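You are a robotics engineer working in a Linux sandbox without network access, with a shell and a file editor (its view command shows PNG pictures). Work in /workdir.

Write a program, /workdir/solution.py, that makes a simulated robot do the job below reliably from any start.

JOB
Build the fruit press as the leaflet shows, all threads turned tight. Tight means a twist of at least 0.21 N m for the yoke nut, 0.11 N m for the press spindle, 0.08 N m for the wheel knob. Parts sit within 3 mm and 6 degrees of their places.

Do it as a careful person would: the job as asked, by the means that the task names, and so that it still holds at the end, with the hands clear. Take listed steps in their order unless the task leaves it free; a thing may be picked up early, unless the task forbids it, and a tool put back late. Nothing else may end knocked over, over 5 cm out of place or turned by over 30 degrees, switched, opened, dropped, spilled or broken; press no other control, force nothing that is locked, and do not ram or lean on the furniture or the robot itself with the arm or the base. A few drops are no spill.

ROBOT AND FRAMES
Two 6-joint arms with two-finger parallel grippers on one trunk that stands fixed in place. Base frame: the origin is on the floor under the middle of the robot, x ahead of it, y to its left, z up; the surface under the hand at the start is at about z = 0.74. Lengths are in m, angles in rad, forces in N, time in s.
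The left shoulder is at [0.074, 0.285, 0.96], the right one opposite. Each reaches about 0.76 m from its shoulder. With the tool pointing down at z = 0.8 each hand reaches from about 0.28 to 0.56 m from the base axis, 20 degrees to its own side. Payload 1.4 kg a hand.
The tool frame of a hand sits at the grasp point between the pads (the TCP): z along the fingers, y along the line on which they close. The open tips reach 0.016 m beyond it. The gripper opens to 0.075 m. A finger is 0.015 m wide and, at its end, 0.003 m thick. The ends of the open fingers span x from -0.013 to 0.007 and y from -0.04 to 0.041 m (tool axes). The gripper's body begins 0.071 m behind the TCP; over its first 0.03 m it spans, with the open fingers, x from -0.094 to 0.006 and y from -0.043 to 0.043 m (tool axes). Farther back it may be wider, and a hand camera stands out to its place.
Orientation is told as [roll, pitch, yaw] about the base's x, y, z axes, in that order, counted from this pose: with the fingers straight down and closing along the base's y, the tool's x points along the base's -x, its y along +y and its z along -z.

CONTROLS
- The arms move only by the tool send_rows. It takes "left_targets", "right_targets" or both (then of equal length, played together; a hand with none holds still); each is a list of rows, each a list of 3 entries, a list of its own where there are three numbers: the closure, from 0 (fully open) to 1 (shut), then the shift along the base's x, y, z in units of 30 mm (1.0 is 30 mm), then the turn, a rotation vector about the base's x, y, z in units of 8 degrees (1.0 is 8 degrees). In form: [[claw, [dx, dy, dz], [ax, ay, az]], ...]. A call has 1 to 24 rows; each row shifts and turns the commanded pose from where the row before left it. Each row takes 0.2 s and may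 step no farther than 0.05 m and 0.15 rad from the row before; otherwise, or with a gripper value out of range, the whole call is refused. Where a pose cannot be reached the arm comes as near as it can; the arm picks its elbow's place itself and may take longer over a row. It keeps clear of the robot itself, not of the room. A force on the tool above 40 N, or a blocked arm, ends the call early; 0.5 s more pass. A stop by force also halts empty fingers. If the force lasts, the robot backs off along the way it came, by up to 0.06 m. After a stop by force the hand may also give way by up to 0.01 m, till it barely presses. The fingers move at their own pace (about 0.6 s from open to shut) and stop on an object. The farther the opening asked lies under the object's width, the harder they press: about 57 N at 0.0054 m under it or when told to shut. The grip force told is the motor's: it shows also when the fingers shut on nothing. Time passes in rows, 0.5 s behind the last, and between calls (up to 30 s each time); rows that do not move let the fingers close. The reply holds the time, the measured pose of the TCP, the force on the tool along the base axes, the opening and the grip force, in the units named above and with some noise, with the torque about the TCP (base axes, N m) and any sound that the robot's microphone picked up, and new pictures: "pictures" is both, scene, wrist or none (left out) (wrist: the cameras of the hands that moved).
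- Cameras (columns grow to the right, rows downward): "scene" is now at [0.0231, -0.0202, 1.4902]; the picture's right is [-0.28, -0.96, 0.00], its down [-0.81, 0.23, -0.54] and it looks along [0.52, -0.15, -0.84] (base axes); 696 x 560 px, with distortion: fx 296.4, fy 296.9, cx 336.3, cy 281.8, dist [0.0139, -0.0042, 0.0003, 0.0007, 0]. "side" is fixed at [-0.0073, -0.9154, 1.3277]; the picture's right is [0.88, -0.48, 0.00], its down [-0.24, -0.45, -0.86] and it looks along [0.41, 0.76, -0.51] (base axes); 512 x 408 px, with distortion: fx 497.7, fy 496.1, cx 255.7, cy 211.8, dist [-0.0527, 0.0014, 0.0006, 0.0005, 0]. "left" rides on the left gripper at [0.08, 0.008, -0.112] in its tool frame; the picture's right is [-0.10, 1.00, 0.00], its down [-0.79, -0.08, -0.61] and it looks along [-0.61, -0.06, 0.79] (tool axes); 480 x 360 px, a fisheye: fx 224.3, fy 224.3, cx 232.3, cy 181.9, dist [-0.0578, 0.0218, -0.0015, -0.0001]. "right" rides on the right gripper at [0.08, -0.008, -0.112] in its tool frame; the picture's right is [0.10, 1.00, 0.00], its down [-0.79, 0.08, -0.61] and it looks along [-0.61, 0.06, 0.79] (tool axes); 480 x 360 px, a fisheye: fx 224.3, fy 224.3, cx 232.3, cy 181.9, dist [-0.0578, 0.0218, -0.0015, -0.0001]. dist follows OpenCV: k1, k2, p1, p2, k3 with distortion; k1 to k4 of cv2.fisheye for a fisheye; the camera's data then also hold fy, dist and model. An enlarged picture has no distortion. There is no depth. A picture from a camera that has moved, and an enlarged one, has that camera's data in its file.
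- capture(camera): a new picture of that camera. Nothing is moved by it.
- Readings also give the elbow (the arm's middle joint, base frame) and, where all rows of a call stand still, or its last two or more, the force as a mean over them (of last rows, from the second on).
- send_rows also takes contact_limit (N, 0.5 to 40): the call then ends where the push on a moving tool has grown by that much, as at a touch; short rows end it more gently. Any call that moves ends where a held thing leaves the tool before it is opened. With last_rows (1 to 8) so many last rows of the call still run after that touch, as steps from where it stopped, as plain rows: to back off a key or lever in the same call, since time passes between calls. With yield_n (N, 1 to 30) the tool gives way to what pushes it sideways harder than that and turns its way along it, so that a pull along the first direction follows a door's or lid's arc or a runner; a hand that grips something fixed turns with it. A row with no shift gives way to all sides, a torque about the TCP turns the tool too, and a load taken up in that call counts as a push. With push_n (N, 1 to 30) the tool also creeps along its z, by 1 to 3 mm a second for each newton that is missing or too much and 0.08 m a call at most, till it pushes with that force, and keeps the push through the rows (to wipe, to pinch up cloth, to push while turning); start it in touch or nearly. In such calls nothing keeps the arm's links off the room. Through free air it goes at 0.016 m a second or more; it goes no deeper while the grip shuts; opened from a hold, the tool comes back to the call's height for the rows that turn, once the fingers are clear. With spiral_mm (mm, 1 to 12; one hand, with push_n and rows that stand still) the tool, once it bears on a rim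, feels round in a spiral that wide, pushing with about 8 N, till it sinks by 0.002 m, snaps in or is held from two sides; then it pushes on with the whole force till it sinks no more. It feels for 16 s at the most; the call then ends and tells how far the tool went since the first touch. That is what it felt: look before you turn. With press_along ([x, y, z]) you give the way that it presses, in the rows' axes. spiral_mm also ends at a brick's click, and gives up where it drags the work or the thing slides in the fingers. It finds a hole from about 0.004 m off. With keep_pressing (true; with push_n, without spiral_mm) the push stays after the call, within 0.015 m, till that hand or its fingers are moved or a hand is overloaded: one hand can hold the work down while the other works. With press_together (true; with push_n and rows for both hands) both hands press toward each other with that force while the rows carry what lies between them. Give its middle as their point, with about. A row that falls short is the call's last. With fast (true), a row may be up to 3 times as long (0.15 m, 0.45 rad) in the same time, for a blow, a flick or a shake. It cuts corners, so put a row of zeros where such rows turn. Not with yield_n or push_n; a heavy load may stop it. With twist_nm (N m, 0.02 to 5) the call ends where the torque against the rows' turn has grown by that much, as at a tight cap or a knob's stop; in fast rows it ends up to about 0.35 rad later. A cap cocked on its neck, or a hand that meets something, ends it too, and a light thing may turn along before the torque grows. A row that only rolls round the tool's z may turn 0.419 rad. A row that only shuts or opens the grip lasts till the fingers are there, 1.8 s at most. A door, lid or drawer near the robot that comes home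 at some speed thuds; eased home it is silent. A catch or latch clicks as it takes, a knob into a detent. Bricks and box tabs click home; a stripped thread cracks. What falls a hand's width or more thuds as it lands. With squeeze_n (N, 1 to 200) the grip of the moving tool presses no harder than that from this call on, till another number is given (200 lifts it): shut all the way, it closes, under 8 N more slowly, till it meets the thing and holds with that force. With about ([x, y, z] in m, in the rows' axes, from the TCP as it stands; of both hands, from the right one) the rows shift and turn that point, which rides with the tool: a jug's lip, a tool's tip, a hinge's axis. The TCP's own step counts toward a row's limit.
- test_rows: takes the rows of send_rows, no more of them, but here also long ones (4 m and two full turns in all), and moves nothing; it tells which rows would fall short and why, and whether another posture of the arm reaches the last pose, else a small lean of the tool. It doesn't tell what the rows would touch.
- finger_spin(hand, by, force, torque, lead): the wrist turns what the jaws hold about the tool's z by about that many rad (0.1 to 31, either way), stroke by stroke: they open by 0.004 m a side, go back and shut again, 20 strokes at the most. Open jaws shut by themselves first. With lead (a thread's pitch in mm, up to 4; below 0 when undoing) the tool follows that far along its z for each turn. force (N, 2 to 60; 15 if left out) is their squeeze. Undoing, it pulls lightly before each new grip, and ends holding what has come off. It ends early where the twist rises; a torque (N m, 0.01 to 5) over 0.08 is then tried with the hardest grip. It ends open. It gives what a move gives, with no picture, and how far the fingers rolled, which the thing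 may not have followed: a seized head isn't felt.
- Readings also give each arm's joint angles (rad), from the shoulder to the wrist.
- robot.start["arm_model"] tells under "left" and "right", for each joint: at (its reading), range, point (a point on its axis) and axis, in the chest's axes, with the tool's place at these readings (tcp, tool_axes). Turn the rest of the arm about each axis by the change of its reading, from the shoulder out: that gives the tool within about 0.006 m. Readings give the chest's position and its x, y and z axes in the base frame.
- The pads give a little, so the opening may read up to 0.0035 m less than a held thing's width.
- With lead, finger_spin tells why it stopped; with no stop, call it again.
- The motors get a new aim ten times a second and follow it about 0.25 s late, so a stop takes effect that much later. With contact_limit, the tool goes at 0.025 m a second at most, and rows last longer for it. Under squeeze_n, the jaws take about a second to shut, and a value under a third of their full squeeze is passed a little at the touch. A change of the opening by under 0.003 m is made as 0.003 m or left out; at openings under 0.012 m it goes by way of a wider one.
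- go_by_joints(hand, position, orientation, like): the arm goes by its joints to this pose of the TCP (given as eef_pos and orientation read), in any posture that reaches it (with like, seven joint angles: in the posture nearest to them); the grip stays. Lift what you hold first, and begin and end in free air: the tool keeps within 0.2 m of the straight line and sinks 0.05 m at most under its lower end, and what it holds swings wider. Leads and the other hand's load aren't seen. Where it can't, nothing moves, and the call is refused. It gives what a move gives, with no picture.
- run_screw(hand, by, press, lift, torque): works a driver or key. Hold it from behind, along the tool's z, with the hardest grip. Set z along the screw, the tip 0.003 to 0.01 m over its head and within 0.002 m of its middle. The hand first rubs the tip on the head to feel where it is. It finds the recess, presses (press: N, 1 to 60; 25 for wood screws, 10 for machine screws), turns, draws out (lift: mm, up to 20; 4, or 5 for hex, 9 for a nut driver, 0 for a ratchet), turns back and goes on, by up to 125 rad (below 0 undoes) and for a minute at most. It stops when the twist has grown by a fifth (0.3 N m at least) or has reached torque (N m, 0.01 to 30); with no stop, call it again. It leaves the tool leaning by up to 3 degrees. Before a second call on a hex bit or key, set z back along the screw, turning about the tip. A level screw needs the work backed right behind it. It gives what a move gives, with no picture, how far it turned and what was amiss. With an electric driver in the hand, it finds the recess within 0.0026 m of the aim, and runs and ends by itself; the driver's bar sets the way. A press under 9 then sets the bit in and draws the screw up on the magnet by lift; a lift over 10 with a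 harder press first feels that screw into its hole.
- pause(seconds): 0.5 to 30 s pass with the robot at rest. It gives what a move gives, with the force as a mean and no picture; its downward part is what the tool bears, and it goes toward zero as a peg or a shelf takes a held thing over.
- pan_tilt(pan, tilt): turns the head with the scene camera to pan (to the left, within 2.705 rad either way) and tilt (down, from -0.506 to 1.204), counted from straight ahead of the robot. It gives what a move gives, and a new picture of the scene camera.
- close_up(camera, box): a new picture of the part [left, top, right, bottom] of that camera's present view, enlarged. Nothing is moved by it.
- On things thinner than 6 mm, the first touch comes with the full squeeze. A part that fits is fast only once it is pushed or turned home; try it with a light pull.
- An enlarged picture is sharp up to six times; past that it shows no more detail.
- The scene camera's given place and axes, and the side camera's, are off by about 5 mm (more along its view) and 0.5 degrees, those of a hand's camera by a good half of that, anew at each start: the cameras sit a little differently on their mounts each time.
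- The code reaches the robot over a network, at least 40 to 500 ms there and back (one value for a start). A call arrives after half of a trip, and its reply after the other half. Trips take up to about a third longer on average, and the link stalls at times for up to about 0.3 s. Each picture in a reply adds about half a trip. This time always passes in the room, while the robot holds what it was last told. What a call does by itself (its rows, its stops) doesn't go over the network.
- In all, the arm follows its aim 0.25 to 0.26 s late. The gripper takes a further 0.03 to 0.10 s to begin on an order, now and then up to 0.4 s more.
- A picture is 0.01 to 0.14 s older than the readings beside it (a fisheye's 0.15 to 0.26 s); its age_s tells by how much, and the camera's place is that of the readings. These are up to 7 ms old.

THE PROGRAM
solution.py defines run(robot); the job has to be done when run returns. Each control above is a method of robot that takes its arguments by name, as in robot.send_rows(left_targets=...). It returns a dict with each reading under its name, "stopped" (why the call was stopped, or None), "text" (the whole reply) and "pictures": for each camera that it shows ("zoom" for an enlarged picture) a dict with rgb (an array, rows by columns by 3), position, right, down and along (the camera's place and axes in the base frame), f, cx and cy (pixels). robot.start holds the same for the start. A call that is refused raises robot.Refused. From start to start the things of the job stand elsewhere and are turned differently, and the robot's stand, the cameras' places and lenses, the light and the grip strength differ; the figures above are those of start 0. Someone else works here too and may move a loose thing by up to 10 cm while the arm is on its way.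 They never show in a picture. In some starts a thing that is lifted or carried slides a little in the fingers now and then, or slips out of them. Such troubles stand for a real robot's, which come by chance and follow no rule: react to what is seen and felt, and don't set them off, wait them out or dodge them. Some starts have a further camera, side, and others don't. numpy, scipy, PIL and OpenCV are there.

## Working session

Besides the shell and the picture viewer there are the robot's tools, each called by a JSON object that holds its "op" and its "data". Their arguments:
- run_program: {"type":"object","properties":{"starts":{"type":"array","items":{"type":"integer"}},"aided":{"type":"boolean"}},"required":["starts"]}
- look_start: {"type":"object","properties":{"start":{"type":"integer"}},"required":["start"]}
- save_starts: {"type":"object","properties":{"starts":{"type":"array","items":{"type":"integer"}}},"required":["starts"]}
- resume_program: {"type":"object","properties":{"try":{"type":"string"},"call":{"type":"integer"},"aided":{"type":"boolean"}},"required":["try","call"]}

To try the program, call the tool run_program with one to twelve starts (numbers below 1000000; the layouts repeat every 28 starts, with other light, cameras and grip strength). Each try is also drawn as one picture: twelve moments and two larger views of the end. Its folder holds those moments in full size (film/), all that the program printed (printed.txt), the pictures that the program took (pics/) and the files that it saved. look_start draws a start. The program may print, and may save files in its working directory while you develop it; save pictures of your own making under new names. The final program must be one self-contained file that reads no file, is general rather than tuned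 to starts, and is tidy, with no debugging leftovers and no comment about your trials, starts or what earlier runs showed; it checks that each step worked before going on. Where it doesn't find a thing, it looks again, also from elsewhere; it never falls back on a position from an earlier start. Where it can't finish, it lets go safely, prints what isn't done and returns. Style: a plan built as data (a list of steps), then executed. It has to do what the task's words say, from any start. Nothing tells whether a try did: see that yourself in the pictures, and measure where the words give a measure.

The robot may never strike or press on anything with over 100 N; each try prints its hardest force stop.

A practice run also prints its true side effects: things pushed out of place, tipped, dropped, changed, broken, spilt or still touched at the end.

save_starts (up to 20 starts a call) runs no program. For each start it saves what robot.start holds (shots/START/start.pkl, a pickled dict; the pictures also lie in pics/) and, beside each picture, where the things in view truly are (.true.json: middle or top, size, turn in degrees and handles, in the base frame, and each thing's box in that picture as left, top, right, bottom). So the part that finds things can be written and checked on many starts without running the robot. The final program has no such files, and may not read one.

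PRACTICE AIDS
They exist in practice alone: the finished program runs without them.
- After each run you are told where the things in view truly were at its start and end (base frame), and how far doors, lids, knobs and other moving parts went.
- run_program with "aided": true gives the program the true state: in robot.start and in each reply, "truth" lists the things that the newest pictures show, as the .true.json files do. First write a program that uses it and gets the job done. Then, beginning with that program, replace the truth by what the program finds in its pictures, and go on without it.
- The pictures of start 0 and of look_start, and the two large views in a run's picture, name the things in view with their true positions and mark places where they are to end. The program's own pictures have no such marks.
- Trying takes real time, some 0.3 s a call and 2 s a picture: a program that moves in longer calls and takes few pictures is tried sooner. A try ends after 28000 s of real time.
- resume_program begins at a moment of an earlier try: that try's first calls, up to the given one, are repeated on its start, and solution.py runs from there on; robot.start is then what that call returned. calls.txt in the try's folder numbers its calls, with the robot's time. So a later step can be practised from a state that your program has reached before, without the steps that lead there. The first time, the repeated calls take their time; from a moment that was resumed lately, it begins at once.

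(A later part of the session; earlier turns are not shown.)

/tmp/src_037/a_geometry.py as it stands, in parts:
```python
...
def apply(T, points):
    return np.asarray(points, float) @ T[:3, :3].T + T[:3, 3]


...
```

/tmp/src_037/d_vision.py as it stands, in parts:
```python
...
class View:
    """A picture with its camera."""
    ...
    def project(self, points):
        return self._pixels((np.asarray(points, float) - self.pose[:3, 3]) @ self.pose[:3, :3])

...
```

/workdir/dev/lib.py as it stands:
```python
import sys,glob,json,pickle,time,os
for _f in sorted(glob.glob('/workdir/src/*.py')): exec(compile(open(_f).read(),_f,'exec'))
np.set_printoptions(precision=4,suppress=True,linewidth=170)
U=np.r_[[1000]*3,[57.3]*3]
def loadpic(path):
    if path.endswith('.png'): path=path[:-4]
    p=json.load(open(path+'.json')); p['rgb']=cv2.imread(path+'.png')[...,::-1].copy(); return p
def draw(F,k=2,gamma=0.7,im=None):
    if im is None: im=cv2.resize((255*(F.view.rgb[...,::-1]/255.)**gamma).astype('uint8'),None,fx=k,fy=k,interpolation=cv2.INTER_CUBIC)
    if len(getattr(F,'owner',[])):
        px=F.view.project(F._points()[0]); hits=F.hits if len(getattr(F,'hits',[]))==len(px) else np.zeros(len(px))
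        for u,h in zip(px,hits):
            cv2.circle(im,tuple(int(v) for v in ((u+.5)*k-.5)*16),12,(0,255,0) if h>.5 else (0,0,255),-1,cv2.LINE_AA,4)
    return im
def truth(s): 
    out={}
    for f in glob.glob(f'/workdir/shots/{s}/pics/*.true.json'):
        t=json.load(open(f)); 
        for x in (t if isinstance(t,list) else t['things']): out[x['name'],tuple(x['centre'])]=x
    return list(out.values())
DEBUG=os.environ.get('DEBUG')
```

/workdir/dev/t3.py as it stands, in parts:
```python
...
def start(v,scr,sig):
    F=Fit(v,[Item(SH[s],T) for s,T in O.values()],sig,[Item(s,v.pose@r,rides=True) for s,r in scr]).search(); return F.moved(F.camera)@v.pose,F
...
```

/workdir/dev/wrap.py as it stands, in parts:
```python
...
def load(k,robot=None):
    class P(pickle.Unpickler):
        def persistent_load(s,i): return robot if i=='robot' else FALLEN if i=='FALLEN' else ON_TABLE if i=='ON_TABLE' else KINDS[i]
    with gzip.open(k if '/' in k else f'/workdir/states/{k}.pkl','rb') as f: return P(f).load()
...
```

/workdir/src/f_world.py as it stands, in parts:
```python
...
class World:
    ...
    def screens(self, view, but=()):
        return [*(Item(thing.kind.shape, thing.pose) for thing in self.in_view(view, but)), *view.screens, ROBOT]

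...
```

View /workdir/v/a.png

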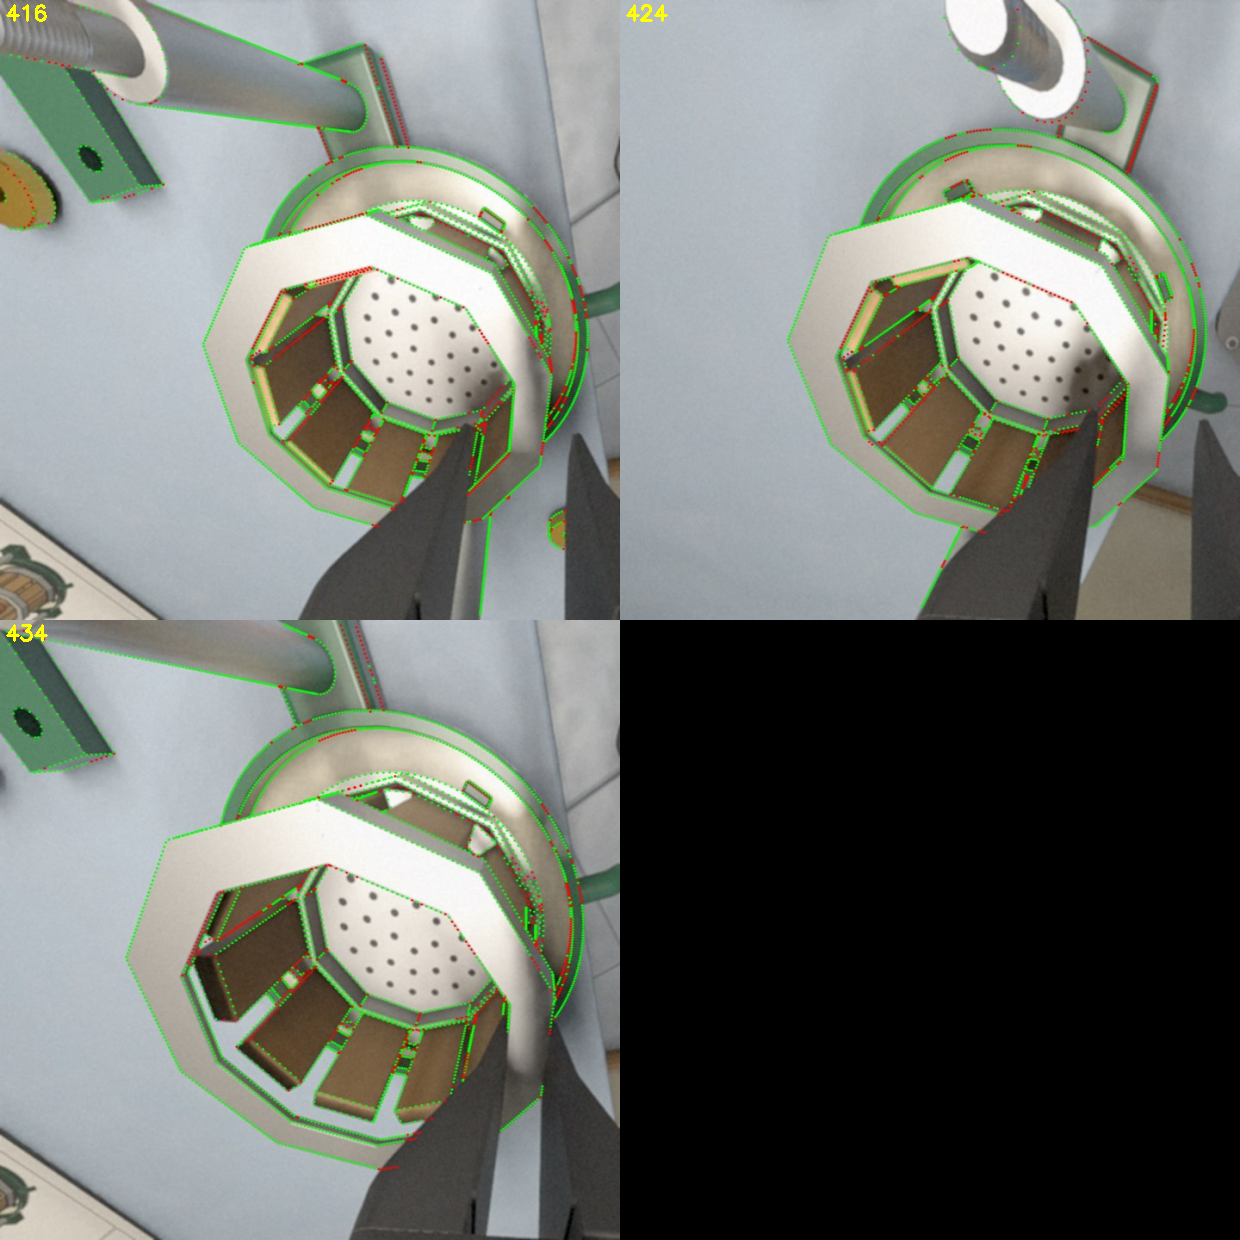

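```bash
cd /workdir; awk -F'[][]' '$2>=489 && $2<=555' runs/037_start44/log.txt | grep -v STATE | cut -c1-150 | head -64; cd dev; cat > t_.py <<'E'
from wrap import *
ims=[]
for s in (56,57,58,59,60,61):
    class R: start=pickle.load(open(f'/workdir/shots/{s}/start.pkl','rb'))
    for cam in ('side',):
        if cam not in R.start['pictures']: continue
        V=View(R.start['pictures'][cam]); a=Arm(R,'right'); T=a.pose
        c=V.project(apply(T,np.array([0.02,0,0.05]))); k=4; h=55
        im=cv2.warpAffine((255*(V.rgb[...,::-1]/255.)**.55).astype('uint8'),np.array([[k,0,-k*(c[0]-h)],[0,k,-k*(c[1]-h)]],float),(2*h*k,2*h*k),flags=cv2.INTER_CUBIC)
        for it in a.screens():
            for so in it.shape.solids[:5]:
                p=(V.project(apply(it.pose,so.skin))-c+h)*k
                cv2.polylines(im,[cv2.convexHull(p.astype('int32'))],True,(0,255,0),1)
        ims.append(im)
cv2.imwrite('../v/a.png',np.vstack([np.hstack(ims[:3]),np.hstack((ims*2)[3:6])]))
E
python3 t_.py
```

```text
[489]  LOOK r corr (0.3 0.0 -0.3) (0.0 -0.1 -0.0) base:946/70/67(-0.1 0.2 0.0) hoop:707/81/74(0.1 0.3 -0.3) sieve:564/56/42(0.1 0.2 -0.1) 9:78/55/51 0
[489] NOTE mishap the hoop does not go in
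[489] CARRY hoop right tilt 10/8 gaps 10/10 cost 1.6 to sieve (0 0 67)
[490]  r rows9 z133 lag (-7.7 9.1 -2.2) (-0.2 -0.3 -0.1) F (0 -1 0) M (-0.02 0.03 -0.05) w32.1
[491]  LOOK r corr (-0.6 0.5 0.9) (0.2 0.2 0.2) base:465/72/66 sieve:384/53/47 hoop:366/78/71 wheel:89/19/6 0.3s
[492]  LOOK r corr (0.1 -0.3 -0.7) (-0.0 -0.1 -0.1) base:788/75/69(0.0 0.1 0.0) hoop:723/81/76(0.0 0.0 -0.1) sieve:589/53/40(-0.2 0.2 0.1) 3:100/35/27
[493]  r rows12 z127 lag (-3.3 1.1 -3.0) (-0.2 0.1 0.2) F (0 -0 0) M (0.00 0.01 0.01) w32.1
[494]  r rows13 z131 lag (0.1 2.0 0.5) (0.2 0.1 -0.1) F (-0 0 2) M (0.01 0.04 -0.03) w32.1
[495]  r rows5 z112 lag (0.7 -0.7 0.3) (0.0 -0.2 0.1) F (-0 1 0) M (0.01 0.03 -0.01) w32.1
[496]  r rows1 z110 lag (-0.8 -0.5 -1.5) (-0.1 0.2 -0.0) F (-2 0 1) M (0.01 0.05 -0.01) w12.3
[497]  r rows3 z140 lag (0.6 0.0 1.0) (-0.1 0.2 -0.0) F (0 -1 -3) M (0.04 0.00 0.01) w12.3
[498]  r rows8 z134 lag (-5.4 0.2 -1.7) (0.1 0.9 -0.5) F (-0 -0 -1) M (0.00 0.07 0.01) w12.3
[499]  LOOK r corr (-0.5 1.0 0.2) (0.4 0.3 -0.3) base:924/69/60(-0.8 0.2 0.0) sieve:589/48/36 7:134/13/7 2:125/27/17 held 699/81/76 d(-1.0 0.1 -0.2 -0
[500]  r rows9 z124 lag (-1.4 -0.6 -0.8) (-0.1 0.3 0.4) F (-1 1 -0) M (-0.04 0.12 -0.02) w12.3
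[501]  r rows13 z123 lag (-0.2 -1.2 -1.8) (-0.1 0.3 0.1) F (0 -0 1) M (-0.03 0.09 0.00) w12.3
[502]  LOOK r corr (0.3 0.8 -0.8) (-0.3 -0.2 0.3) base:892/73/66(0.6 -0.7 0.0) sieve:591/56/45 6:129/28/21 2:124/35/32 held 698/79/73 d(0.0 -0.0 0.1 0
[503]  r rows14 z115 lag (1.0 1.1 2.7) (-0.3 -0.1 0.2) F (0 0 0) M (0.00 0.08 0.00) w12.3
[504]  r rows3 z114 lag (4.4 0.9 8.3) (-0.3 -1.0 0.1) F (0 0 5) M (-0.01 0.09 -0.04) w12.3
[505]  r rows3 z114 lag (5.9 1.0 13.8) (-0.5 -1.5 0.1) F (0 0 10) M (-0.06 0.08 0.00) w12.3
[506]  r rows9 z135 lag (1.3 -0.8 3.6) (-0.6 -0.6 0.2) F (0 -0 -3) M (-0.02 0.06 0.00) w12.3
[507]  LOOK r corr (-0.1 0.4 0.3) (-0.1 -0.0 0.2) base:922/71/66(0.4 -0.2 0.0) sieve:578/69/62 7:156/72/55 2:143/58/56 held 708/81/74 d(-0.1 -0.0 0.0 
[508]  r rows11 z127 lag (-0.8 -0.5 -0.3) (-0.0 0.2 0.1) F (0 -0 -0) M (-0.01 0.11 -0.03) w12.3
[509]  LOOK r corr (-0.7 0.2 0.2) (-0.0 0.4 -0.2) base:800/70/66(-1.6 -0.6 0.0) sieve:606/69/65 7:135/67/64 2:116/69/66 held 697/78/74 d(0.0 0.0 -0.0 
[510]  r rows13 z116 lag (0.9 0.0 2.6) (-0.2 -0.5 -0.1) F (1 1 2) M (-0.02 0.11 -0.03) w12.3
[511]  r rows3 z115 lag (3.7 0.0 8.1) (-0.3 -1.3 -0.2) F (0 -1 4) M (-0.07 0.10 0.00) w12.3
[512]  r rows3 z115 lag (4.9 -0.0 13.4) (-0.4 -1.8 -0.1) F (1 1 10) M (-0.08 0.07 0.00) w12.3
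[513]  r rows9 z134 lag (0.5 -1.4 1.8) (-0.5 -0.8 0.1) F (0 -0 -1) M (-0.01 0.05 0.01) w12.3
[514]  LOOK r corr (-0.0 0.2 -0.1) (-0.1 0.2 -0.1) base:873/68/61(0.1 0.0 0.0) sieve:596/70/67 7:162/69/62 2:133/61/60 held 698/79/73 d(-0.0 -0.0 0.1 
[515]  r rows11 z126 lag (-0.9 0.0 -1.7) (-0.2 0.2 -0.0) F (0 0 0) M (0.01 0.09 0.00) w12.3
[516]  r rows13 z127 lag (-1.6 0.3 -0.6) (-0.2 0.3 -0.1) F (1 -0 0) M (0.01 0.09 -0.02) w12.3
[517]  LOOK r corr (0.1 0.9 0.2) (0.2 0.1 -0.0) base:804/70/66(-0.0 0.0 0.0) sieve:594/70/66 7:139/62/57 6:122/66/65 held 698/79/75 d(0.0 -0.0 -0.1 -0
[518]  r rows13 z117 lag (-0.2 -0.6 2.5) (-0.2 -0.1 0.2) F (-0 0 2) M (-0.04 0.11 -0.02) w12.3
[519]  r rows3 z116 lag (-0.2 0.4 8.3) (-0.2 -0.1 0.4) F (1 0 7) M (-0.02 0.07 0.02) w12.3
[520]  r rows3 z115 lag (-0.2 -0.1 13.4) (-0.5 -0.4 0.3) F (1 1 11) M (-0.07 0.06 -0.01) w12.3
[521]  r rows9 z134 lag (1.2 0.2 1.8) (-0.2 -0.6 0.3) F (-1 -0 -2) M (-0.01 0.02 -0.04) w12.3
[522]  LOOK r corr (-0.3 0.9 0.2) (-0.1 0.1 0.2) base:887/69/63(0.5 -0.4 0.0) sieve:572/71/66 7:174/66/57 6:161/66/54 held 709/82/76 d(-0.0 -0.0 0.0 0
[523]  r rows11 z127 lag (-0.6 -0.6 -0.9) (-0.2 0.1 0.1) F (-0 -1 0) M (-0.03 0.10 -0.02) w12.3
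[524]  LOOK r corr (0.2 0.7 -0.2) (0.2 0.0 0.0) base:774/70/67(-0.4 0.4 0.0) sieve:596/70/66 7:140/74/73 2:111/71/69 held 697/79/75 d(-0.0 0.0 -0.0 -0
[525]  r rows13 z116 lag (-0.8 -0.5 2.2) (-0.1 -0.4 -0.0) F (0 -1 1) M (0.01 0.09 -0.01) w12.3
[526]  r rows3 z115 lag (2.5 -0.6 7.3) (-0.2 -1.3 -0.0) F (-1 -1 5) M (-0.03 0.10 -0.01) w12.3
[527]  r rows3 z115 lag (2.4 -0.2 12.8) (-0.2 -1.3 0.1) F (0 -0 9) M (-0.05 0.06 -0.03) w12.3
[528]  r rows9 z136 lag (2.3 -0.7 2.8) (-0.4 -0.9 0.0) F (0 0 -2) M (0.00 0.03 -0.03) w12.3
[529]  r rows1 z139 lag (2.5 -0.8 1.5) (-0.4 -0.9 0.0) F (-1 0 -4) M (0.04 0.04 -0.04) w12.3
[530]  r rows8 z143 lag (0.1 -1.3 0.0) (-0.5 -0.6 -0.0) F (1 1 0) M (0.03 0.06 -0.03) w12.3
[531]  LOOK r corr (0.4 0.2 0.1) (0.2 -0.1 -0.0) base:887/70/65(0.2 0.6 0.0) sieve:560/70/62 3:176/33/14 7:135/45/38 held 697/75/70 d(0.0 0.0 -0.2 -0.
[532]  r rows11 z114 lag (1.7 -0.8 2.6) (-0.6 -0.9 -0.3) F (-1 0 0) M (-0.08 -0.03 -0.05) w12.3
[533]  r rows2 z113 lag (1.6 -0.8 2.5) (-0.7 -0.8 -0.3) F (1 -0 1) M (-0.08 -0.02 -0.03) w12.3
[534]  r rows1 z112 lag (-0.4 -0.1 -1.4) (0.1 -0.4 -0.0) F (2 1 4) M (-0.19 -0.10 -0.02) w12.3
[535]  r rows1 z112 lag (0.2 -1.0 -1.5) (-0.0 -0.4 -0.1) F (0 -0 1) M (0.03 0.01 0.05) w32.1
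[536]  r rows6 z141 lag (-1.3 0.1 0.6) (-0.1 -0.2 0.1) F (-0 0 -1) M (-0.03 -0.02 -0.03) w32.1
[537]  LOOK r corr (0.8 0.1 0.5) (-0.1 -0.1 0.2) base:921/73/69(0.9 0.5 0.0) hoop:782/82/75(1.0 0.8 0.1) sieve:603/66/56(1.0 0.5 -0.1) 3:92/32/26 0.4s
[537] NOTE mishap the hoop does not go all the way down
[537] CARRY hoop right tilt 10/10 gaps 10/10 cost 1.9 to sieve (0 0 67)
[538]  r rows9 z134 lag (-2.4 -1.4 -1.6) (0.1 -0.1 -0.4) F (0 -0 2) M (0.02 0.03 0.00) w32.1
[539]  LOOK r corr (0.7 1.5 0.1) (0.3 0.0 0.0) base:477/72/65 hoop:355/73/62 sieve:321/56/54 8:65/67/61 0.3s
[540]  LOOK r corr (0.1 -0.0 -0.2) (-0.0 -0.0 -0.0) base:879/72/64(-0.2 0.1 0.0) hoop:709/78/73(-0.2 -0.1 -0.1) sieve:489/71/58(-0.4 0.0 -0.1) 4:89/68
[541]  r rows12 z129 lag (-1.7 2.1 -1.2) (0.0 0.3 0.2) F (-1 -1 2) M (-0.02 0.01 -0.07) w32.1
[542]  r rows5 z113 lag (-0.7 -1.4 0.8) (-0.1 0.0 0.1) F (0 0 1) M (0.02 0.02 0.04) w32.1
[543]  r rows1 z112 lag (0.0 -1.2 -0.6) (0.0 0.1 -0.0) F (-1 -0 1) M (0.00 -0.02 -0.04) w12.3
[544]  r rows3 z140 lag (1.0 -0.3 1.2) (0.0 0.2 -0.0) F (0 -0 -2) M (0.02 0.05 -0.02) w12.3
[545]  r rows8 z136 lag (-4.1 0.1 -3.8) (-0.1 1.2 0.0) F (-0 -0 0) M (-0.04 0.10 -0.02) w12.3
[546]  LOOK r corr (-1.0 1.1 -0.1) (-0.1 0.1 0.2) base:952/70/67(1.0 0.0 0.0) sieve:568/72/59 9:110/75/71 5:104/66/58 held 650/74/72 d(-1.2 0.2 -0.5 -
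[547]  r rows11 z129 lag (-0.9 1.1 -1.0) (0.2 0.4 0.2) F (-0 0 -0) M (0.00 0.06 0.01) w12.3
[548]  r rows13 z129 lag (-1.2 1.1 -0.8) (-0.1 0.3 0.1) F (-0 -1 0) M (-0.01 0.10 0.00) w12.3
```

View /workdir/v/a.png

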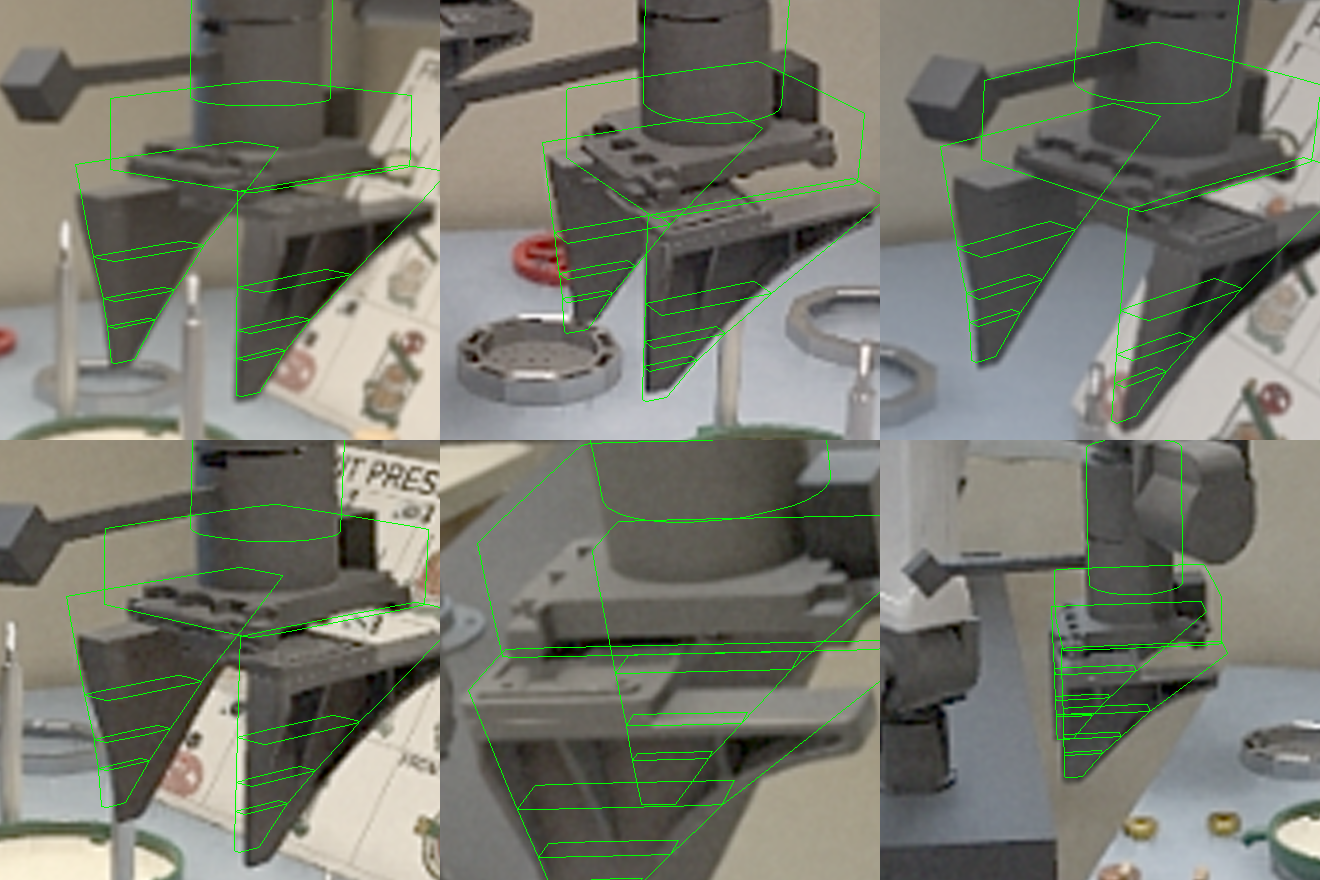

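```bash
cd /workdir; ls runs/037_start41 | head -20; awk -F'[][]' '$2>=400 && $2<=414' runs/037_start41/log.txt | grep -v STATE | cut -c1-150; for p in sieve hoop "press block" "thrust cap" "hand wheel" yoke; do echo "== $p"; grep -h "PLACED $p" runs/03[2347]_*/log.txt | cut -d'(' -f2 | cut -d' ' -f1-3 | tr '\n' '|'; echo; done
```

```text
calls.txt
film
film.png
log.txt
looks
ov
pics
printed.txt
solution.py
[400]  r rows1 z23 lag (-0.7 0.5 -1.0) (0.1 0.2 0.0) F (-2 1 2) M (0.00 -0.02 -0.02) w34.0
[401]  r rows4 z72 lag (1.6 -0.2 -0.3) (-0.1 0.2 0.0) F (0 -0 -2) M (0.02 -0.04 -0.06) w34.0
[403]  r rows25 z146 lag (0.2 -0.0 -0.7) (0.0 0.4 -0.1) F (0 1 1) M (-0.02 0.02 -0.04) w34.0
[404]  LOOK r corr (0.9 -0.6 -0.6) (-0.3 -0.4 -0.2) base:711/75/70(0.2 0.1 0.0) sieve:805/65/54 hoop:712/80/78 block:301/72/57 held 158/66/56 d(-0.6 0
[405]  r rows9 z135 lag (0.4 -0.4 -2.6) (-0.1 0.4 -0.2) F (1 -0 0) M (-0.02 0.05 -0.03) w34.0
[406]  r rows13 z137 lag (0.9 -0.2 -0.2) (0.1 0.0 0.0) F (1 0 1) M (0.01 0.05 -0.02) w34.0
[407]  LOOK r corr (-0.7 -0.1 -0.1) (-0.0 -0.0 -0.1) base:650/74/69(-0.1 0.0 0.0) sieve:777/66/59 hoop:727/76/73 block:253/73/55 held 155/69/53 d(-0.1
[408]  r rows13 z125 lag (0.4 0.8 0.3) (0.0 -0.2 0.2) F (1 -1 0) M (0.02 0.03 -0.05) w34.0
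[409]  r rows4 z122 lag (0.6 0.7 6.8) (0.0 -0.2 0.2) F (1 0 6) M (0.72 -0.35 0.07) w34.0
[410]  r rows3 z122 lag (0.7 0.9 12.3) (0.2 -0.4 0.2) F (0 -2 9) M (0.85 -0.36 0.06) w34.0
[411]  r rows9 z144 lag (-0.3 0.3 1.9) (0.0 -0.2 0.2) F (-0 -1 -2) M (0.03 0.00 0.00) w34.0
[412]  LOOK r corr (-0.5 0.1 0.1) (0.0 -0.1 0.0) base:691/74/68(0.2 -0.0 0.0) sieve:781/67/61 hoop:708/76/74 block:312/74/61 held 158/68/53 d(-0.0 0.1
[413]  r rows11 z137 lag (-1.1 1.2 0.4) (0.0 -0.1 0.3) F (-1 -0 0) M (-0.01 0.04 -0.04) w34.0
[414]  LOOK r corr (-0.6 -0.3 -0.2) (-0.1 0.1 -0.1) base:657/73/69(0.2 -0.1 0.0) sieve:785/65/58 hoop:732/76/73 block:283/72/56 held 159/66/54 d(0.0 -
== sieve
0.9 0.8 -0.4|0.7 -0.8 -0.5|0.9 -1.0 -0.2|-0.4 1.1 -0.4|-0.3 0.9 -0.4|0.9 0.8 -0.2|-0.0 0.5 -0.3|0.7 1.6 -0.4|-2.3 1.2 -0.5|0.9 0.1 -0.2|1.7 -0.3 -0.5|-1.6 -0.9 -0.2|
== hoop
1.1 -0.2 -0.1|0.4 0.7 0.5|1.0 -1.3 0.3|2.3 -0.1 0.5|1.9 -0.3 0.3|1.8 -2.2 0.5|2.0 1.9 0.2|
== press block
-0.5 -1.9 -0.2|2.1 -0.5 -0.5|-0.4 0.1 -0.4|2.3 -0.4 -0.4|-0.7 -0.4 -0.4|-1.7 0.3 0.0|-0.0 0.5 0.1|0.7 0.4 0.4|0.2 -0.2 -0.0|
== thrust cap
-0.3 2.7 0.0|0.3 -0.6 0.2|-1.0 1.8 0.0|-0.0 -0.3 0.1|-0.7 -0.4 -4.3|0.3 0.2 0.6|-0.0 1.1 0.0|-0.2 -0.1 0.3|0.7 0.1 0.0|0.2 0.3 0.1|-0.1 0.5 0.3|-2.6 1.6 0.0|-0.6 1.7 0.0|-0.1 0.0 0.5|0.3 2.5 0.0|-0.1 -0.1 0.5|-0.4 0.0 0.0|-0.2 0.1 0.4|
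== hand wheel
0.1 -0.0 0.2|0.0 0.1 0.7|0.2 -0.3 0.2|1.3 0.5 0.0|0.4 0.2 1.0|0.2 0.1 0.3|-0.1 0.0 0.8|0.2 -0.2 0.5|0.3 -0.0 0.7|
== yoke
0.3 -0.2 -0.8|-0.3 0.0 -0.5|-0.3 0.3 -1.1|3.8 5.3 0.0|0.1 -0.3 -0.4|-0.6 -0.4 -0.6|-0.2 -0.6 -0.3|-0.0 -0.2 -0.3|0.1 0.2 -0.2|
```

```bash
cd /workdir; for r in 037_start41 037_start31 037_start44 034_start35; do for p in sieve hoop "press block"; do n=$(grep "PLACED $p" runs/$r/log.txt | head -1 | cut -d']' -f1 | tr -d '['); awk -F'[][]' -v n=$n '$2>=n-6 && $2<=n' runs/$r/log.txt | grep "rows\|PLACED" | cut -c1-112; done; done | head -84
```

```text
[160]  l rows13 z44 lag (0.5 -1.0 2.5) (-0.1 -0.4 -0.1) F (0 -1 2) M (0.04 0.15 -0.03) w14.5
[161]  l rows2 z44 lag (0.5 -0.9 2.5) (-0.1 -0.4 -0.1) F (-0 -0 1) M (0.04 0.16 -0.02) w14.5
[162]  l rows1 z44 lag (-0.2 0.2 -0.4) (-0.1 0.3 0.1) F (1 -2 4) M (0.31 0.04 -0.01) w14.5
[163]  l rows1 z45 lag (-1.2 -0.4 0.2) (-0.1 0.3 -0.1) F (-0 -0 0) M (-0.01 -0.06 0.00) w34.3
[164]  l rows6 z73 lag (1.6 -0.5 0.6) (-0.0 0.3 0.2) F (-1 0 -0) M (-0.02 -0.03 0.00) w34.3
[165] PLACED sieve (1.7 -0.3 -0.5 -0.0 -0.1 0.1)
[366]  l rows13 z115 lag (2.6 -1.4 4.6) (-0.7 -0.2 0.1) F (-1 -1 -1) M (0.09 -0.06 0.02) w12.2
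[367]  l rows15 z110 lag (0.3 0.9 -0.3) (0.1 0.3 -0.0) F (1 -1 -0) M (0.12 -0.01 0.02) w12.2
[368]  l rows3 z106 lag (1.5 -1.2 2.8) (-0.4 0.0 -0.0) F (-0 0 0) M (0.10 0.04 0.00) w12.2
[369]  l rows1 z106 lag (0.1 0.2 -0.4) (-0.0 -0.0 0.0) F (-2 1 3) M (0.08 0.10 0.01) w12.2
[370]  l rows1 z106 lag (0.1 0.2 -0.4) (-0.0 -0.0 0.0) F (-1 0 1) M (0.02 0.00 0.01) w33.3
[371]  l rows11 z176 lag (2.9 -2.7 3.2) (-0.3 -0.2 -0.1) F (-0 0 -1) M (-0.03 -0.05 -0.05) w33.3
[372] PLACED hoop (1.9 -0.3 0.3 0.0 -0.2 0.5)
[388]  r rows11 z115 lag (-0.6 -0.2 -1.4) (0.1 0.2 0.1) F (0 -0 -1) M (-0.02 0.08 -0.04) w26.7
[389]  r rows4 z108 lag (0.9 1.0 2.2) (0.3 -0.3 0.1) F (-0 0 1) M (-0.06 0.08 0.00) w26.7
[390]  r rows1 z108 lag (-0.1 -0.3 -0.2) (-0.1 -0.0 0.2) F (-0 1 1) M (-0.03 -0.04 -0.01) w26.7
[391]  r rows1 z108 lag (0.0 -0.4 -0.3) (-0.3 -0.1 0.1) F (-1 -1 0) M (0.00 0.01 -0.01) w47.9
[392]  r rows7 z144 lag (2.0 0.1 4.0) (-0.2 -0.2 0.3) F (-0 0 -2) M (0.01 -0.03 0.00) w47.9
[393] PLACED press block (0.7 0.4 0.4 -0.4 -1.5 -0.0)
[161]  l rows13 z41 lag (0.9 0.3 3.0) (-0.0 -0.3 -0.1) F (0 1 -1) M (0.04 0.03 0.02) w14.4
[162]  l rows2 z41 lag (0.8 0.3 3.0) (-0.0 -0.2 -0.0) F (1 0 -0) M (0.08 0.09 0.02) w14.4
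[163]  l rows1 z41 lag (0.2 0.5 -0.5) (-0.0 0.0 0.1) F (-0 0 -0) M (0.03 0.16 0.03) w14.4
[164]  l rows1 z40 lag (1.3 1.2 -0.6) (-0.0 0.0 0.2) F (-1 1 1) M (0.04 -0.02 -0.04) w34.6
[165]  l rows6 z77 lag (3.7 -0.8 4.2) (-0.5 -0.5 0.2) F (1 -1 -1) M (-0.02 0.01 -0.01) w34.6
[166] PLACED sieve (0.9 0.1 -0.2 -0.2 -0.0 0.0)
[387]  l rows13 z111 lag (-0.3 0.5 0.0) (0.2 0.3 0.0) F (1 -0 0) M (0.05 -0.01 0.02) w12.2
[388]  l rows3 z108 lag (2.2 -2.0 2.9) (-0.4 -0.3 0.1) F (0 -0 2) M (0.09 0.05 -0.01) w12.2
[389]  l rows1 z107 lag (0.3 0.2 -0.5) (-0.2 0.2 -0.1) F (0 1 3) M (0.09 0.04 0.00) w12.2
[390]  l rows1 z107 lag (0.4 0.3 -0.4) (-0.2 0.2 -0.1) F (-1 1 2) M (0.02 0.03 0.02) w33.1
[391]  l rows13 z194 lag (2.8 -1.1 1.1) (-0.3 0.1 -0.2) F (2 1 -1) M (-0.04 -0.04 -0.03) w33.1
[392] PLACED hoop (2.3 -0.1 0.5 -0.0 -0.1 0.3)
[407]  r rows11 z117 lag (-0.5 -0.8 -0.5) (0.0 0.2 -0.1) F (0 1 -1) M (-0.04 0.05 -0.03) w26.6
[408]  r rows4 z110 lag (0.4 -0.4 2.9) (0.2 -0.1 -0.1) F (-0 1 1) M (-0.01 0.04 0.00) w26.6
[409]  r rows1 z109 lag (-0.1 0.1 -0.2) (-0.1 -0.0 0.2) F (-1 0 3) M (-0.01 -0.06 -0.01) w26.6
[410]  r rows1 z108 lag (-0.3 -0.6 -1.3) (-0.1 -0.1 0.2) F (1 0 1) M (0.00 0.04 -0.02) w47.5
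[411]  r rows7 z144 lag (0.7 0.3 1.2) (-0.1 -0.2 0.4) F (0 -0 -1) M (0.01 -0.02 0.00) w47.5
[412] PLACED press block (-0.0 0.5 0.1 -0.1 -0.5 0.0)
[170]  l rows13 z47 lag (-0.7 -0.1 2.2) (-0.3 -0.1 0.1) F (-1 0 0) M (0.10 0.17 -0.02) w14.7
[171]  l rows2 z47 lag (-0.7 -0.1 2.3) (-0.3 -0.1 0.1) F (-1 -1 0) M (0.12 0.17 -0.01) w14.7
[172]  l rows1 z46 lag (-0.1 0.1 -0.5) (0.1 0.1 -0.1) F (-2 2 2) M (0.09 0.16 0.01) w14.7
[173]  l rows1 z42 lag (3.1 2.0 -4.2) (0.1 0.3 0.4) F (-0 -0 0) M (0.03 -0.03 0.05) w34.8
[174]  l rows6 z78 lag (4.9 -0.7 1.5) (-0.6 0.2 0.4) F (0 -2 -1) M (0.00 -0.03 0.01) w34.8
[175] PLACED sieve (-1.6 -0.9 -0.2 -0.2 -0.4 0.3)
[407]  l rows11 z111 lag (-1.1 -0.1 -0.3) (-0.1 -0.1 -0.0) F (-1 -0 -1) M (0.02 0.04 -0.02) w12.0
[408]  l rows3 z108 lag (0.4 -2.1 3.6) (-0.6 -0.4 -0.0) F (0 1 0) M (0.03 0.07 0.04) w12.0
[409]  l rows1 z108 lag (0.3 -0.1 -0.4) (-0.2 0.0 0.0) F (-2 2 2) M (0.22 0.00 0.04) w12.0
[410]  l rows1 z103 lag (0.3 0.9 -4.9) (0.3 0.3 -0.1) F (-0 -0 0) M (0.02 0.01 0.01) w33.0
[411]  l rows6 z138 lag (3.5 -0.2 -2.0) (-0.3 0.2 0.0) F (1 1 -0) M (-0.02 -0.02 0.00) w33.0
[412] PLACED hoop (1.8 -2.2 0.5 -0.3 0.0 0.0)
[573]  r rows11 z118 lag (-1.4 -0.6 -1.1) (0.2 0.3 0.0) F (-0 -0 0) M (-0.01 0.07 0.02) w26.7
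[574]  r rows4 z111 lag (0.0 -0.0 2.5) (0.2 -0.4 0.3) F (-1 -1 1) M (0.00 0.13 0.02) w26.7
[575]  r rows1 z111 lag (0.5 -1.2 0.5) (0.1 -0.1 -0.2) F (2 0 -0) M (0.09 -0.02 -0.04) w26.7
[576]  r rows1 z109 lag (-1.5 -2.3 -1.5) (-0.0 0.2 0.1) F (0 0 -0) M (-0.02 0.00 -0.02) w47.7
[577]  r rows7 z153 lag (1.9 -0.7 9.9) (0.3 -0.8 0.3) F (-0 1 -1) M (0.02 -0.04 -0.03) w47.7
[578] PLACED press block (0.2 -0.2 -0.0 -0.1 -0.6 0.0)
[136]  l rows15 z44 lag (-0.4 2.0 7.0) (0.2 -0.0 0.1) F (1 -1 4) M (0.15 0.25 -0.03) w14.4
[137]  l rows15 z41 lag (-0.6 1.6 3.3) (-0.2 0.0 0.1) F (-1 -0 2) M (0.15 0.10 -0.04) w14.4
[138]  l rows2 z41 lag (-0.6 1.6 3.3) (-0.2 0.0 0.1) F (-1 -0 2) M (0.17 0.12 -0.02) w14.4
[139]  l rows1 z40 lag (-0.7 0.3 -0.6) (-0.0 0.3 -0.1) F (-2 1 2) M (0.17 0.04 0.04) w14.4
[140]  l rows1 z40 lag (1.7 -2.6 -0.8) (-0.8 -0.3 -0.1) F (-0 -1 0) M (-0.02 -0.02 0.03) w34.4
[141]  l rows6 z72 lag (2.2 -1.8 -0.1) (-0.3 0.0 0.0) F (-1 -0 -2) M (-0.04 -0.04 -0.01) w34.4
[142] PLACED sieve (-2.3 1.2 -0.5 -0.2 -0.2 0.2)
[363]  l rows11 z112 lag (-0.5 0.8 0.8) (-0.2 -0.1 0.1) F (0 -0 -0) M (0.01 0.07 -0.03) w12.4
[364]  l rows3 z108 lag (0.6 -0.7 3.3) (-0.6 -0.4 0.1) F (-0 -1 0) M (0.08 0.06 0.01) w12.4
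[365]  l rows1 z108 lag (0.2 -0.1 -0.1) (-0.1 0.1 -0.2) F (-0 -1 2) M (0.17 0.05 0.09) w12.4
[366]  l rows1 z108 lag (0.8 -0.2 -0.0) (-0.1 0.1 -0.1) F (0 -1 2) M (-0.01 0.04 -0.02) w32.2
[367]  l rows6 z137 lag (2.9 -2.1 2.6) (-0.9 -0.2 -0.2) F (-0 -0 -2) M (-0.04 -0.05 -0.01) w32.2
[368] PLACED hoop (1.0 -1.3 0.3 -0.2 -0.1 0.1)
[384]  r rows13 z116 lag (-0.8 -0.6 -0.7) (0.1 0.1 -0.0) F (-0 -0 0) M (-0.02 0.05 0.03) w26.8
[385]  r rows4 z108 lag (-0.4 -0.2 2.4) (0.1 -0.1 0.0) F (1 0 2) M (-0.04 0.08 -0.03) w26.8
[386]  r rows1 z108 lag (-0.2 -0.2 -0.2) (-0.3 0.3 0.1) F (-1 -2 1) M (-0.02 -0.01 -0.01) w26.8
[387]  r rows1 z108 lag (0.5 -0.4 -0.0) (-0.3 0.1 0.1) F (0 -1 0) M (0.03 0.04 0.01) w47.6
[388]  r rows6 z142 lag (2.9 1.5 2.3) (-0.4 0.2 0.3) F (0 0 -1) M (0.06 0.02 -0.02) w47.6
[389] PLACED press block (-0.7 -0.4 -0.4 0.3 0.1 0.0)
```

```bash
cd /workdir; awk -F'[][]' '$2>=58 && $2<=98' runs/037_start44/log.txt | grep -v "STATE\|TEXT" | cut -c1-125 | head -48; echo; awk -F'[][]' '$2>=78 && $2<=94' runs/037_start31/log.txt | grep -v "STATE\|TEXT" | cut -c1-125; grep -h "PULL\|does not follow" runs/03[2347]_*/log.txt | cut -c1-60 | tr '\n' ' '
```

```text
[58]  r rows5 z45 lag (1.4 0.9 3.9) (0.6 -0.6 -0.0) F (-1 -0 2) M (0.01 0.02 -0.01) w24.3
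[59]  r rows12 z42 lag (-0.1 0.6 0.7) (-0.2 -0.3 -0.1) F (-1 -1 0) M (-0.02 0.01 -0.05) w24.3
[60]  r rows1 z42 lag (-0.1 -0.3 0.0) (-0.1 0.6 3.0) F (-0 -1 2) M (0.16 -0.10 0.61) w3.3
[61]  r rows3 z45 lag (12.5 4.0 2.8) (0.8 -2.6 0.5) F (10 3 -4) M (-0.07 0.16 -0.03) w3.3
[62]  r rows2 z44 lag (14.1 4.9 2.5) (1.2 -2.9 0.5) F (8 3 -7) M (-0.06 0.11 -0.05) w3.6
[63]  r rows2 z44 lag (14.4 5.1 2.5) (1.2 -2.9 0.5) F (11 3 -6) M (0.07 0.22 -0.02) w3.3
[64]  r rows2 z44 lag (13.9 5.4 2.1) (1.1 -2.8 0.5) F (12 2 -7) M (-0.03 0.17 -0.01) w3.3
[65]  r rows2 z44 lag (14.2 5.7 2.2) (1.1 -2.8 0.5) F (15 5 -6) M (0.06 0.23 -0.10) w3.3
[66]  r rows2 z43 lag (11.6 5.1 1.6) (1.2 -2.5 0.6) F (12 4 -5) M (0.06 0.03 -0.02) w3.6
[67]  r rows3 z43 lag (11.8 5.3 1.6) (1.2 -2.4 0.7) F (14 6 -4) M (0.07 0.00 0.12) w3.3
[68]  r rows2 z43 lag (7.8 4.7 1.4) (1.2 -1.8 0.7) F (15 5 -4) M (0.06 0.00 0.10) w3.3
[69]  r rows2 z43 lag (7.5 5.4 1.3) (1.1 -1.6 0.6) F (16 6 -5) M (0.05 -0.03 0.14) w3.3
[70]  r rows3 z43 lag (3.2 5.1 1.4) (1.2 -1.1 0.5) F (17 4 -2) M (0.19 -0.03 0.09) w3.3
[71]  r rows2 z43 lag (2.5 6.0 1.7) (1.4 -0.8 0.6) F (17 6 -3) M (0.01 -0.13 0.11) w3.3
[74]  r rows1 z45 lag (0.1 0.1 0.1) (-0.0 -0.0 -0.0) F (2 -0 -1) M (-0.01 0.13 0.04) w3.3
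[75]  r rows1 z45 lag (-3.3 -1.9 -0.0) (-0.5 0.8 0.0) F (0 1 0) M (0.01 -0.02 0.04) w24.3
[76]  r rows5 z59 lag (-8.1 -4.1 -4.5) (-1.2 2.2 -0.0) F (-1 -0 -0) M (-0.02 -0.04 0.00) w24.3
[77]  LOOK r corr (3.0 2.3 0.2) (0.5 -0.7 -0.1) base:912/53/48(-0.7 3.7 0.0) sieve:331/27/10 nut:48/19/5 0.2s
[77] NOTE mishap the press base does not follow
[77] PULL (-133.0 -43.8 0.0)
[78]  r rows1 z76 lag (-7.3 -3.3 -3.5) (-1.1 2.0 0.1) F (-2 -0 -1) M (-0.01 -0.03 0.00) w24.3
[79]  r rows4 z73 lag (-8.3 -6.0 -6.4) (-1.2 2.2 0.2) F (1 -1 0) M (-0.01 0.01 0.00) w24.3
[80]  LOOK r corr (-2.4 0.3 0.5) (-0.3 0.7 0.1) base:743/71/68 sieve:257/48/43 hoop:147/66/50 wheel:63/63/57 0.2s
[81]  LOOK r corr (-0.2 -0.9 -0.2) (-0.2 -0.0 -0.0) base:1134/75/67(-0.4 -0.8 0.0) sieve:289/64/57 nut:55/67/65 hoop:23/74/48
[82]  r rows9 z57 lag (-1.4 -0.4 -1.7) (-0.1 0.7 -0.1) F (1 -1 2) M (0.02 0.02 -0.01) w24.3
[83]  r rows4 z41 lag (-0.2 0.4 -0.3) (-0.1 0.5 -0.0) F (-0 0 1) M (0.00 0.01 -0.02) w24.3
[84]  r rows1 z41 lag (0.5 -0.3 -0.1) (-0.4 -0.0 1.8) F (-0 0 3) M (0.16 -0.08 0.41) w3.9
[85]  r rows3 z43 lag (12.6 4.8 2.7) (1.0 -2.6 0.4) F (8 2 -3) M (-0.02 0.27 0.07) w3.9
[86]  r rows2 z43 lag (13.9 5.5 2.2) (1.3 -3.1 0.5) F (9 3 -3) M (0.02 0.22 0.03) w3.9
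[87]  r rows2 z43 lag (14.1 5.6 2.1) (1.3 -3.1 0.6) F (11 2 -5) M (-0.04 0.25 -0.01) w3.9
[88]  r rows2 z43 lag (14.0 5.9 1.9) (1.5 -3.2 0.6) F (13 5 -6) M (-0.04 0.25 -0.06) w3.9
[89]  r rows2 z42 lag (13.9 6.1 1.6) (1.4 -3.1 0.6) F (16 4 -5) M (0.05 0.29 -0.04) w3.9
[90]  r rows2 z42 lag (13.6 6.3 1.6) (1.5 -3.2 0.7) F (17 5 -6) M (0.08 0.26 -0.02) w3.9
[91]  r rows2 z42 lag (9.8 5.8 1.3) (1.4 -2.2 0.9) F (14 4 -3) M (0.01 0.09 -0.01) w3.6
[92]  r rows3 z41 lag (5.9 5.2 0.5) (1.2 -1.8 0.9) F (17 6 -4) M (0.02 0.05 0.09) w3.6
[95]  r rows1 z43 lag (0.0 0.0 0.0) (0.0 0.0 0.0) F (0 -1 1) M (-0.01 0.26 0.02) w3.3
[96]  r rows1 z43 lag (-3.6 -1.2 -0.4) (-0.2 0.9 0.0) F (-1 -0 -0) M (-0.01 -0.04 0.03) w24.3
[97]  r rows5 z60 lag (-5.3 -2.1 -4.4) (-0.9 2.3 -0.0) F (0 0 -1) M (0.01 -0.04 0.02) w24.3
[98]  LOOK r corr (-1.1 0.2 -1.5) (-0.1 0.3 0.0) base:1005/74/65(-3.1 -2.1 0.0) sieve:282/65/56 0.2s
[98] NOTE mishap the press base does not follow
[98] PULL (-115.1 -33.9 0.0)

[78]  r rows4 z41 lag (0.0 -0.1 0.7) (0.1 0.3 -0.0) F (-0 -0 2) M (-0.04 0.01 -0.05) w24.8
[79]  r rows1 z41 lag (-0.4 -0.2 -0.8) (-0.2 -0.1 -1.3) F (0 1 1) M (-0.01 0.14 -0.41) w4.7
[80]  r rows3 z42 lag (12.7 0.4 1.8) (0.8 -2.3 -0.7) F (10 2 -4) M (-0.02 0.41 -0.05) w4.7
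[81]  r rows2 z42 lag (14.8 0.3 1.3) (1.0 -2.8 -0.8) F (12 2 -5) M (-0.01 0.40 -0.04) w5.0
[82]  r rows2 z42 lag (15.0 0.3 1.3) (1.0 -2.8 -0.7) F (13 0 -7) M (0.08 0.39 0.00) w5.0
[83]  r rows2 z42 lag (14.9 0.3 1.6) (0.8 -2.7 -0.7) F (14 -0 -6) M (0.05 0.38 -0.03) w5.0
[84]  r rows2 z42 lag (14.7 -0.1 1.5) (0.9 -2.8 -0.6) F (15 0 -6) M (-0.05 0.30 -0.03) w5.0
[85]  r rows2 z43 lag (12.7 0.5 2.0) (1.0 -2.7 -0.9) F (18 2 -5) M (0.02 0.28 -0.04) w5.0
[86]  r rows2 z43 lag (9.6 0.8 2.4) (0.9 -2.1 -0.9) F (18 0 -4) M (-0.05 0.17 -0.02) w4.7
[87]  r rows2 z43 lag (10.0 0.6 2.3) (0.9 -2.0 -1.0) F (19 1 -5) M (0.05 0.20 -0.08) w4.7
[88]  r rows2 z43 lag (7.7 0.5 2.9) (0.7 -1.6 -1.3) F (18 1 -4) M (0.08 0.07 -0.06) w4.7
[89]  r rows2 z44 lag (5.2 1.1 3.5) (0.5 -1.0 -1.5) F (16 1 -2) M (0.02 0.02 0.07) w4.7
[90]  r rows2 z45 lag (4.1 1.4 4.0) (0.7 -1.0 -1.4) F (17 2 -2) M (0.04 0.02 -0.06) w4.3
[91]  r rows4 z44 lag (6.2 2.0 -0.1) (0.6 -1.2 -0.3) F (3 1 -2) M (-0.03 0.24 0.01) w4.3
[92]  r rows1 z45 lag (3.3 0.3 -0.0) (0.1 -0.6 -0.4) F (1 0 -1) M (0.01 -0.04 -0.01) w24.5
[93]  r rows5 z67 lag (1.1 0.2 2.0) (-0.1 -0.3 -0.3) F (0 -1 -0) M (0.02 -0.01 0.04) w24.5
[94]  LOOK r corr (-0.9 -0.1 -1.0) (-0.2 0.3 -0.3) base:1117/80/77(5.5 0.6 0.0) sieve:195/66/57 hoop:176/81/72 0.3s
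[94] NOTE mishap the press base does not follow
[94] PULL (-119.9 -4.3 0.0)
[47] PULL (-116.1 -30.4 0.0) [71] PULL (-75.6 -26.2 0.0) [84] PULL (-76.2 -24.5 0.0) [108] PULL (-27.7 -11.6 0.0) [74] PULL (-166.6 -33.8 0.0) [101] PULL (-86.9 -23.6 0.0) [125] PULL (-38.8 -9.9 0.0) [13] PULL (-29.9 -2.0 0.0) [47] PULL (-116.1 -30.3 0.0) [74] PULL (-38.0 -12.5 0.0) [71] PULL (-131.0 -108.3 0.0) [95] PULL (-87.2 -67.1 0.0) [114] PULL (-55.2 -43.1 0.0) [134] PULL (-31.0 -25.3 0.0) [13] PULL (-28.4 -9.7 0.0) [67] PULL (-160.0 -3.7 0.0) [97] PULL (-26.6 -13.9 0.0) [124] PULL (-40.0 0.5 0.0) [84] PULL (-150.0 -3.4 0.0) [71] PULL (-159.9 -4.9 0.0) [94] NOTE mishap the press base does not follow [94] PULL (-119.9 -4.3 0.0) [118] PULL (-49.0 -10.1 0.0) [73] PULL (-167.1 -31.5 0.0) [101] PULL (-67.4 -18.8 0.0) [124] PULL (-18.3 -8.1 0.0) [51] PULL (-172.0 -53.0 0.0) [77] NOTE mishap the press base does not follow [77] PULL (-133.0 -43.8 0.0) [98] NOTE mishap the press base does not follow [98] PULL (-115.1 -33.9 0.0) [121] NOTE mishap the press base does not follow [121] PULL (-74.5 -29.1 0.0) 
```

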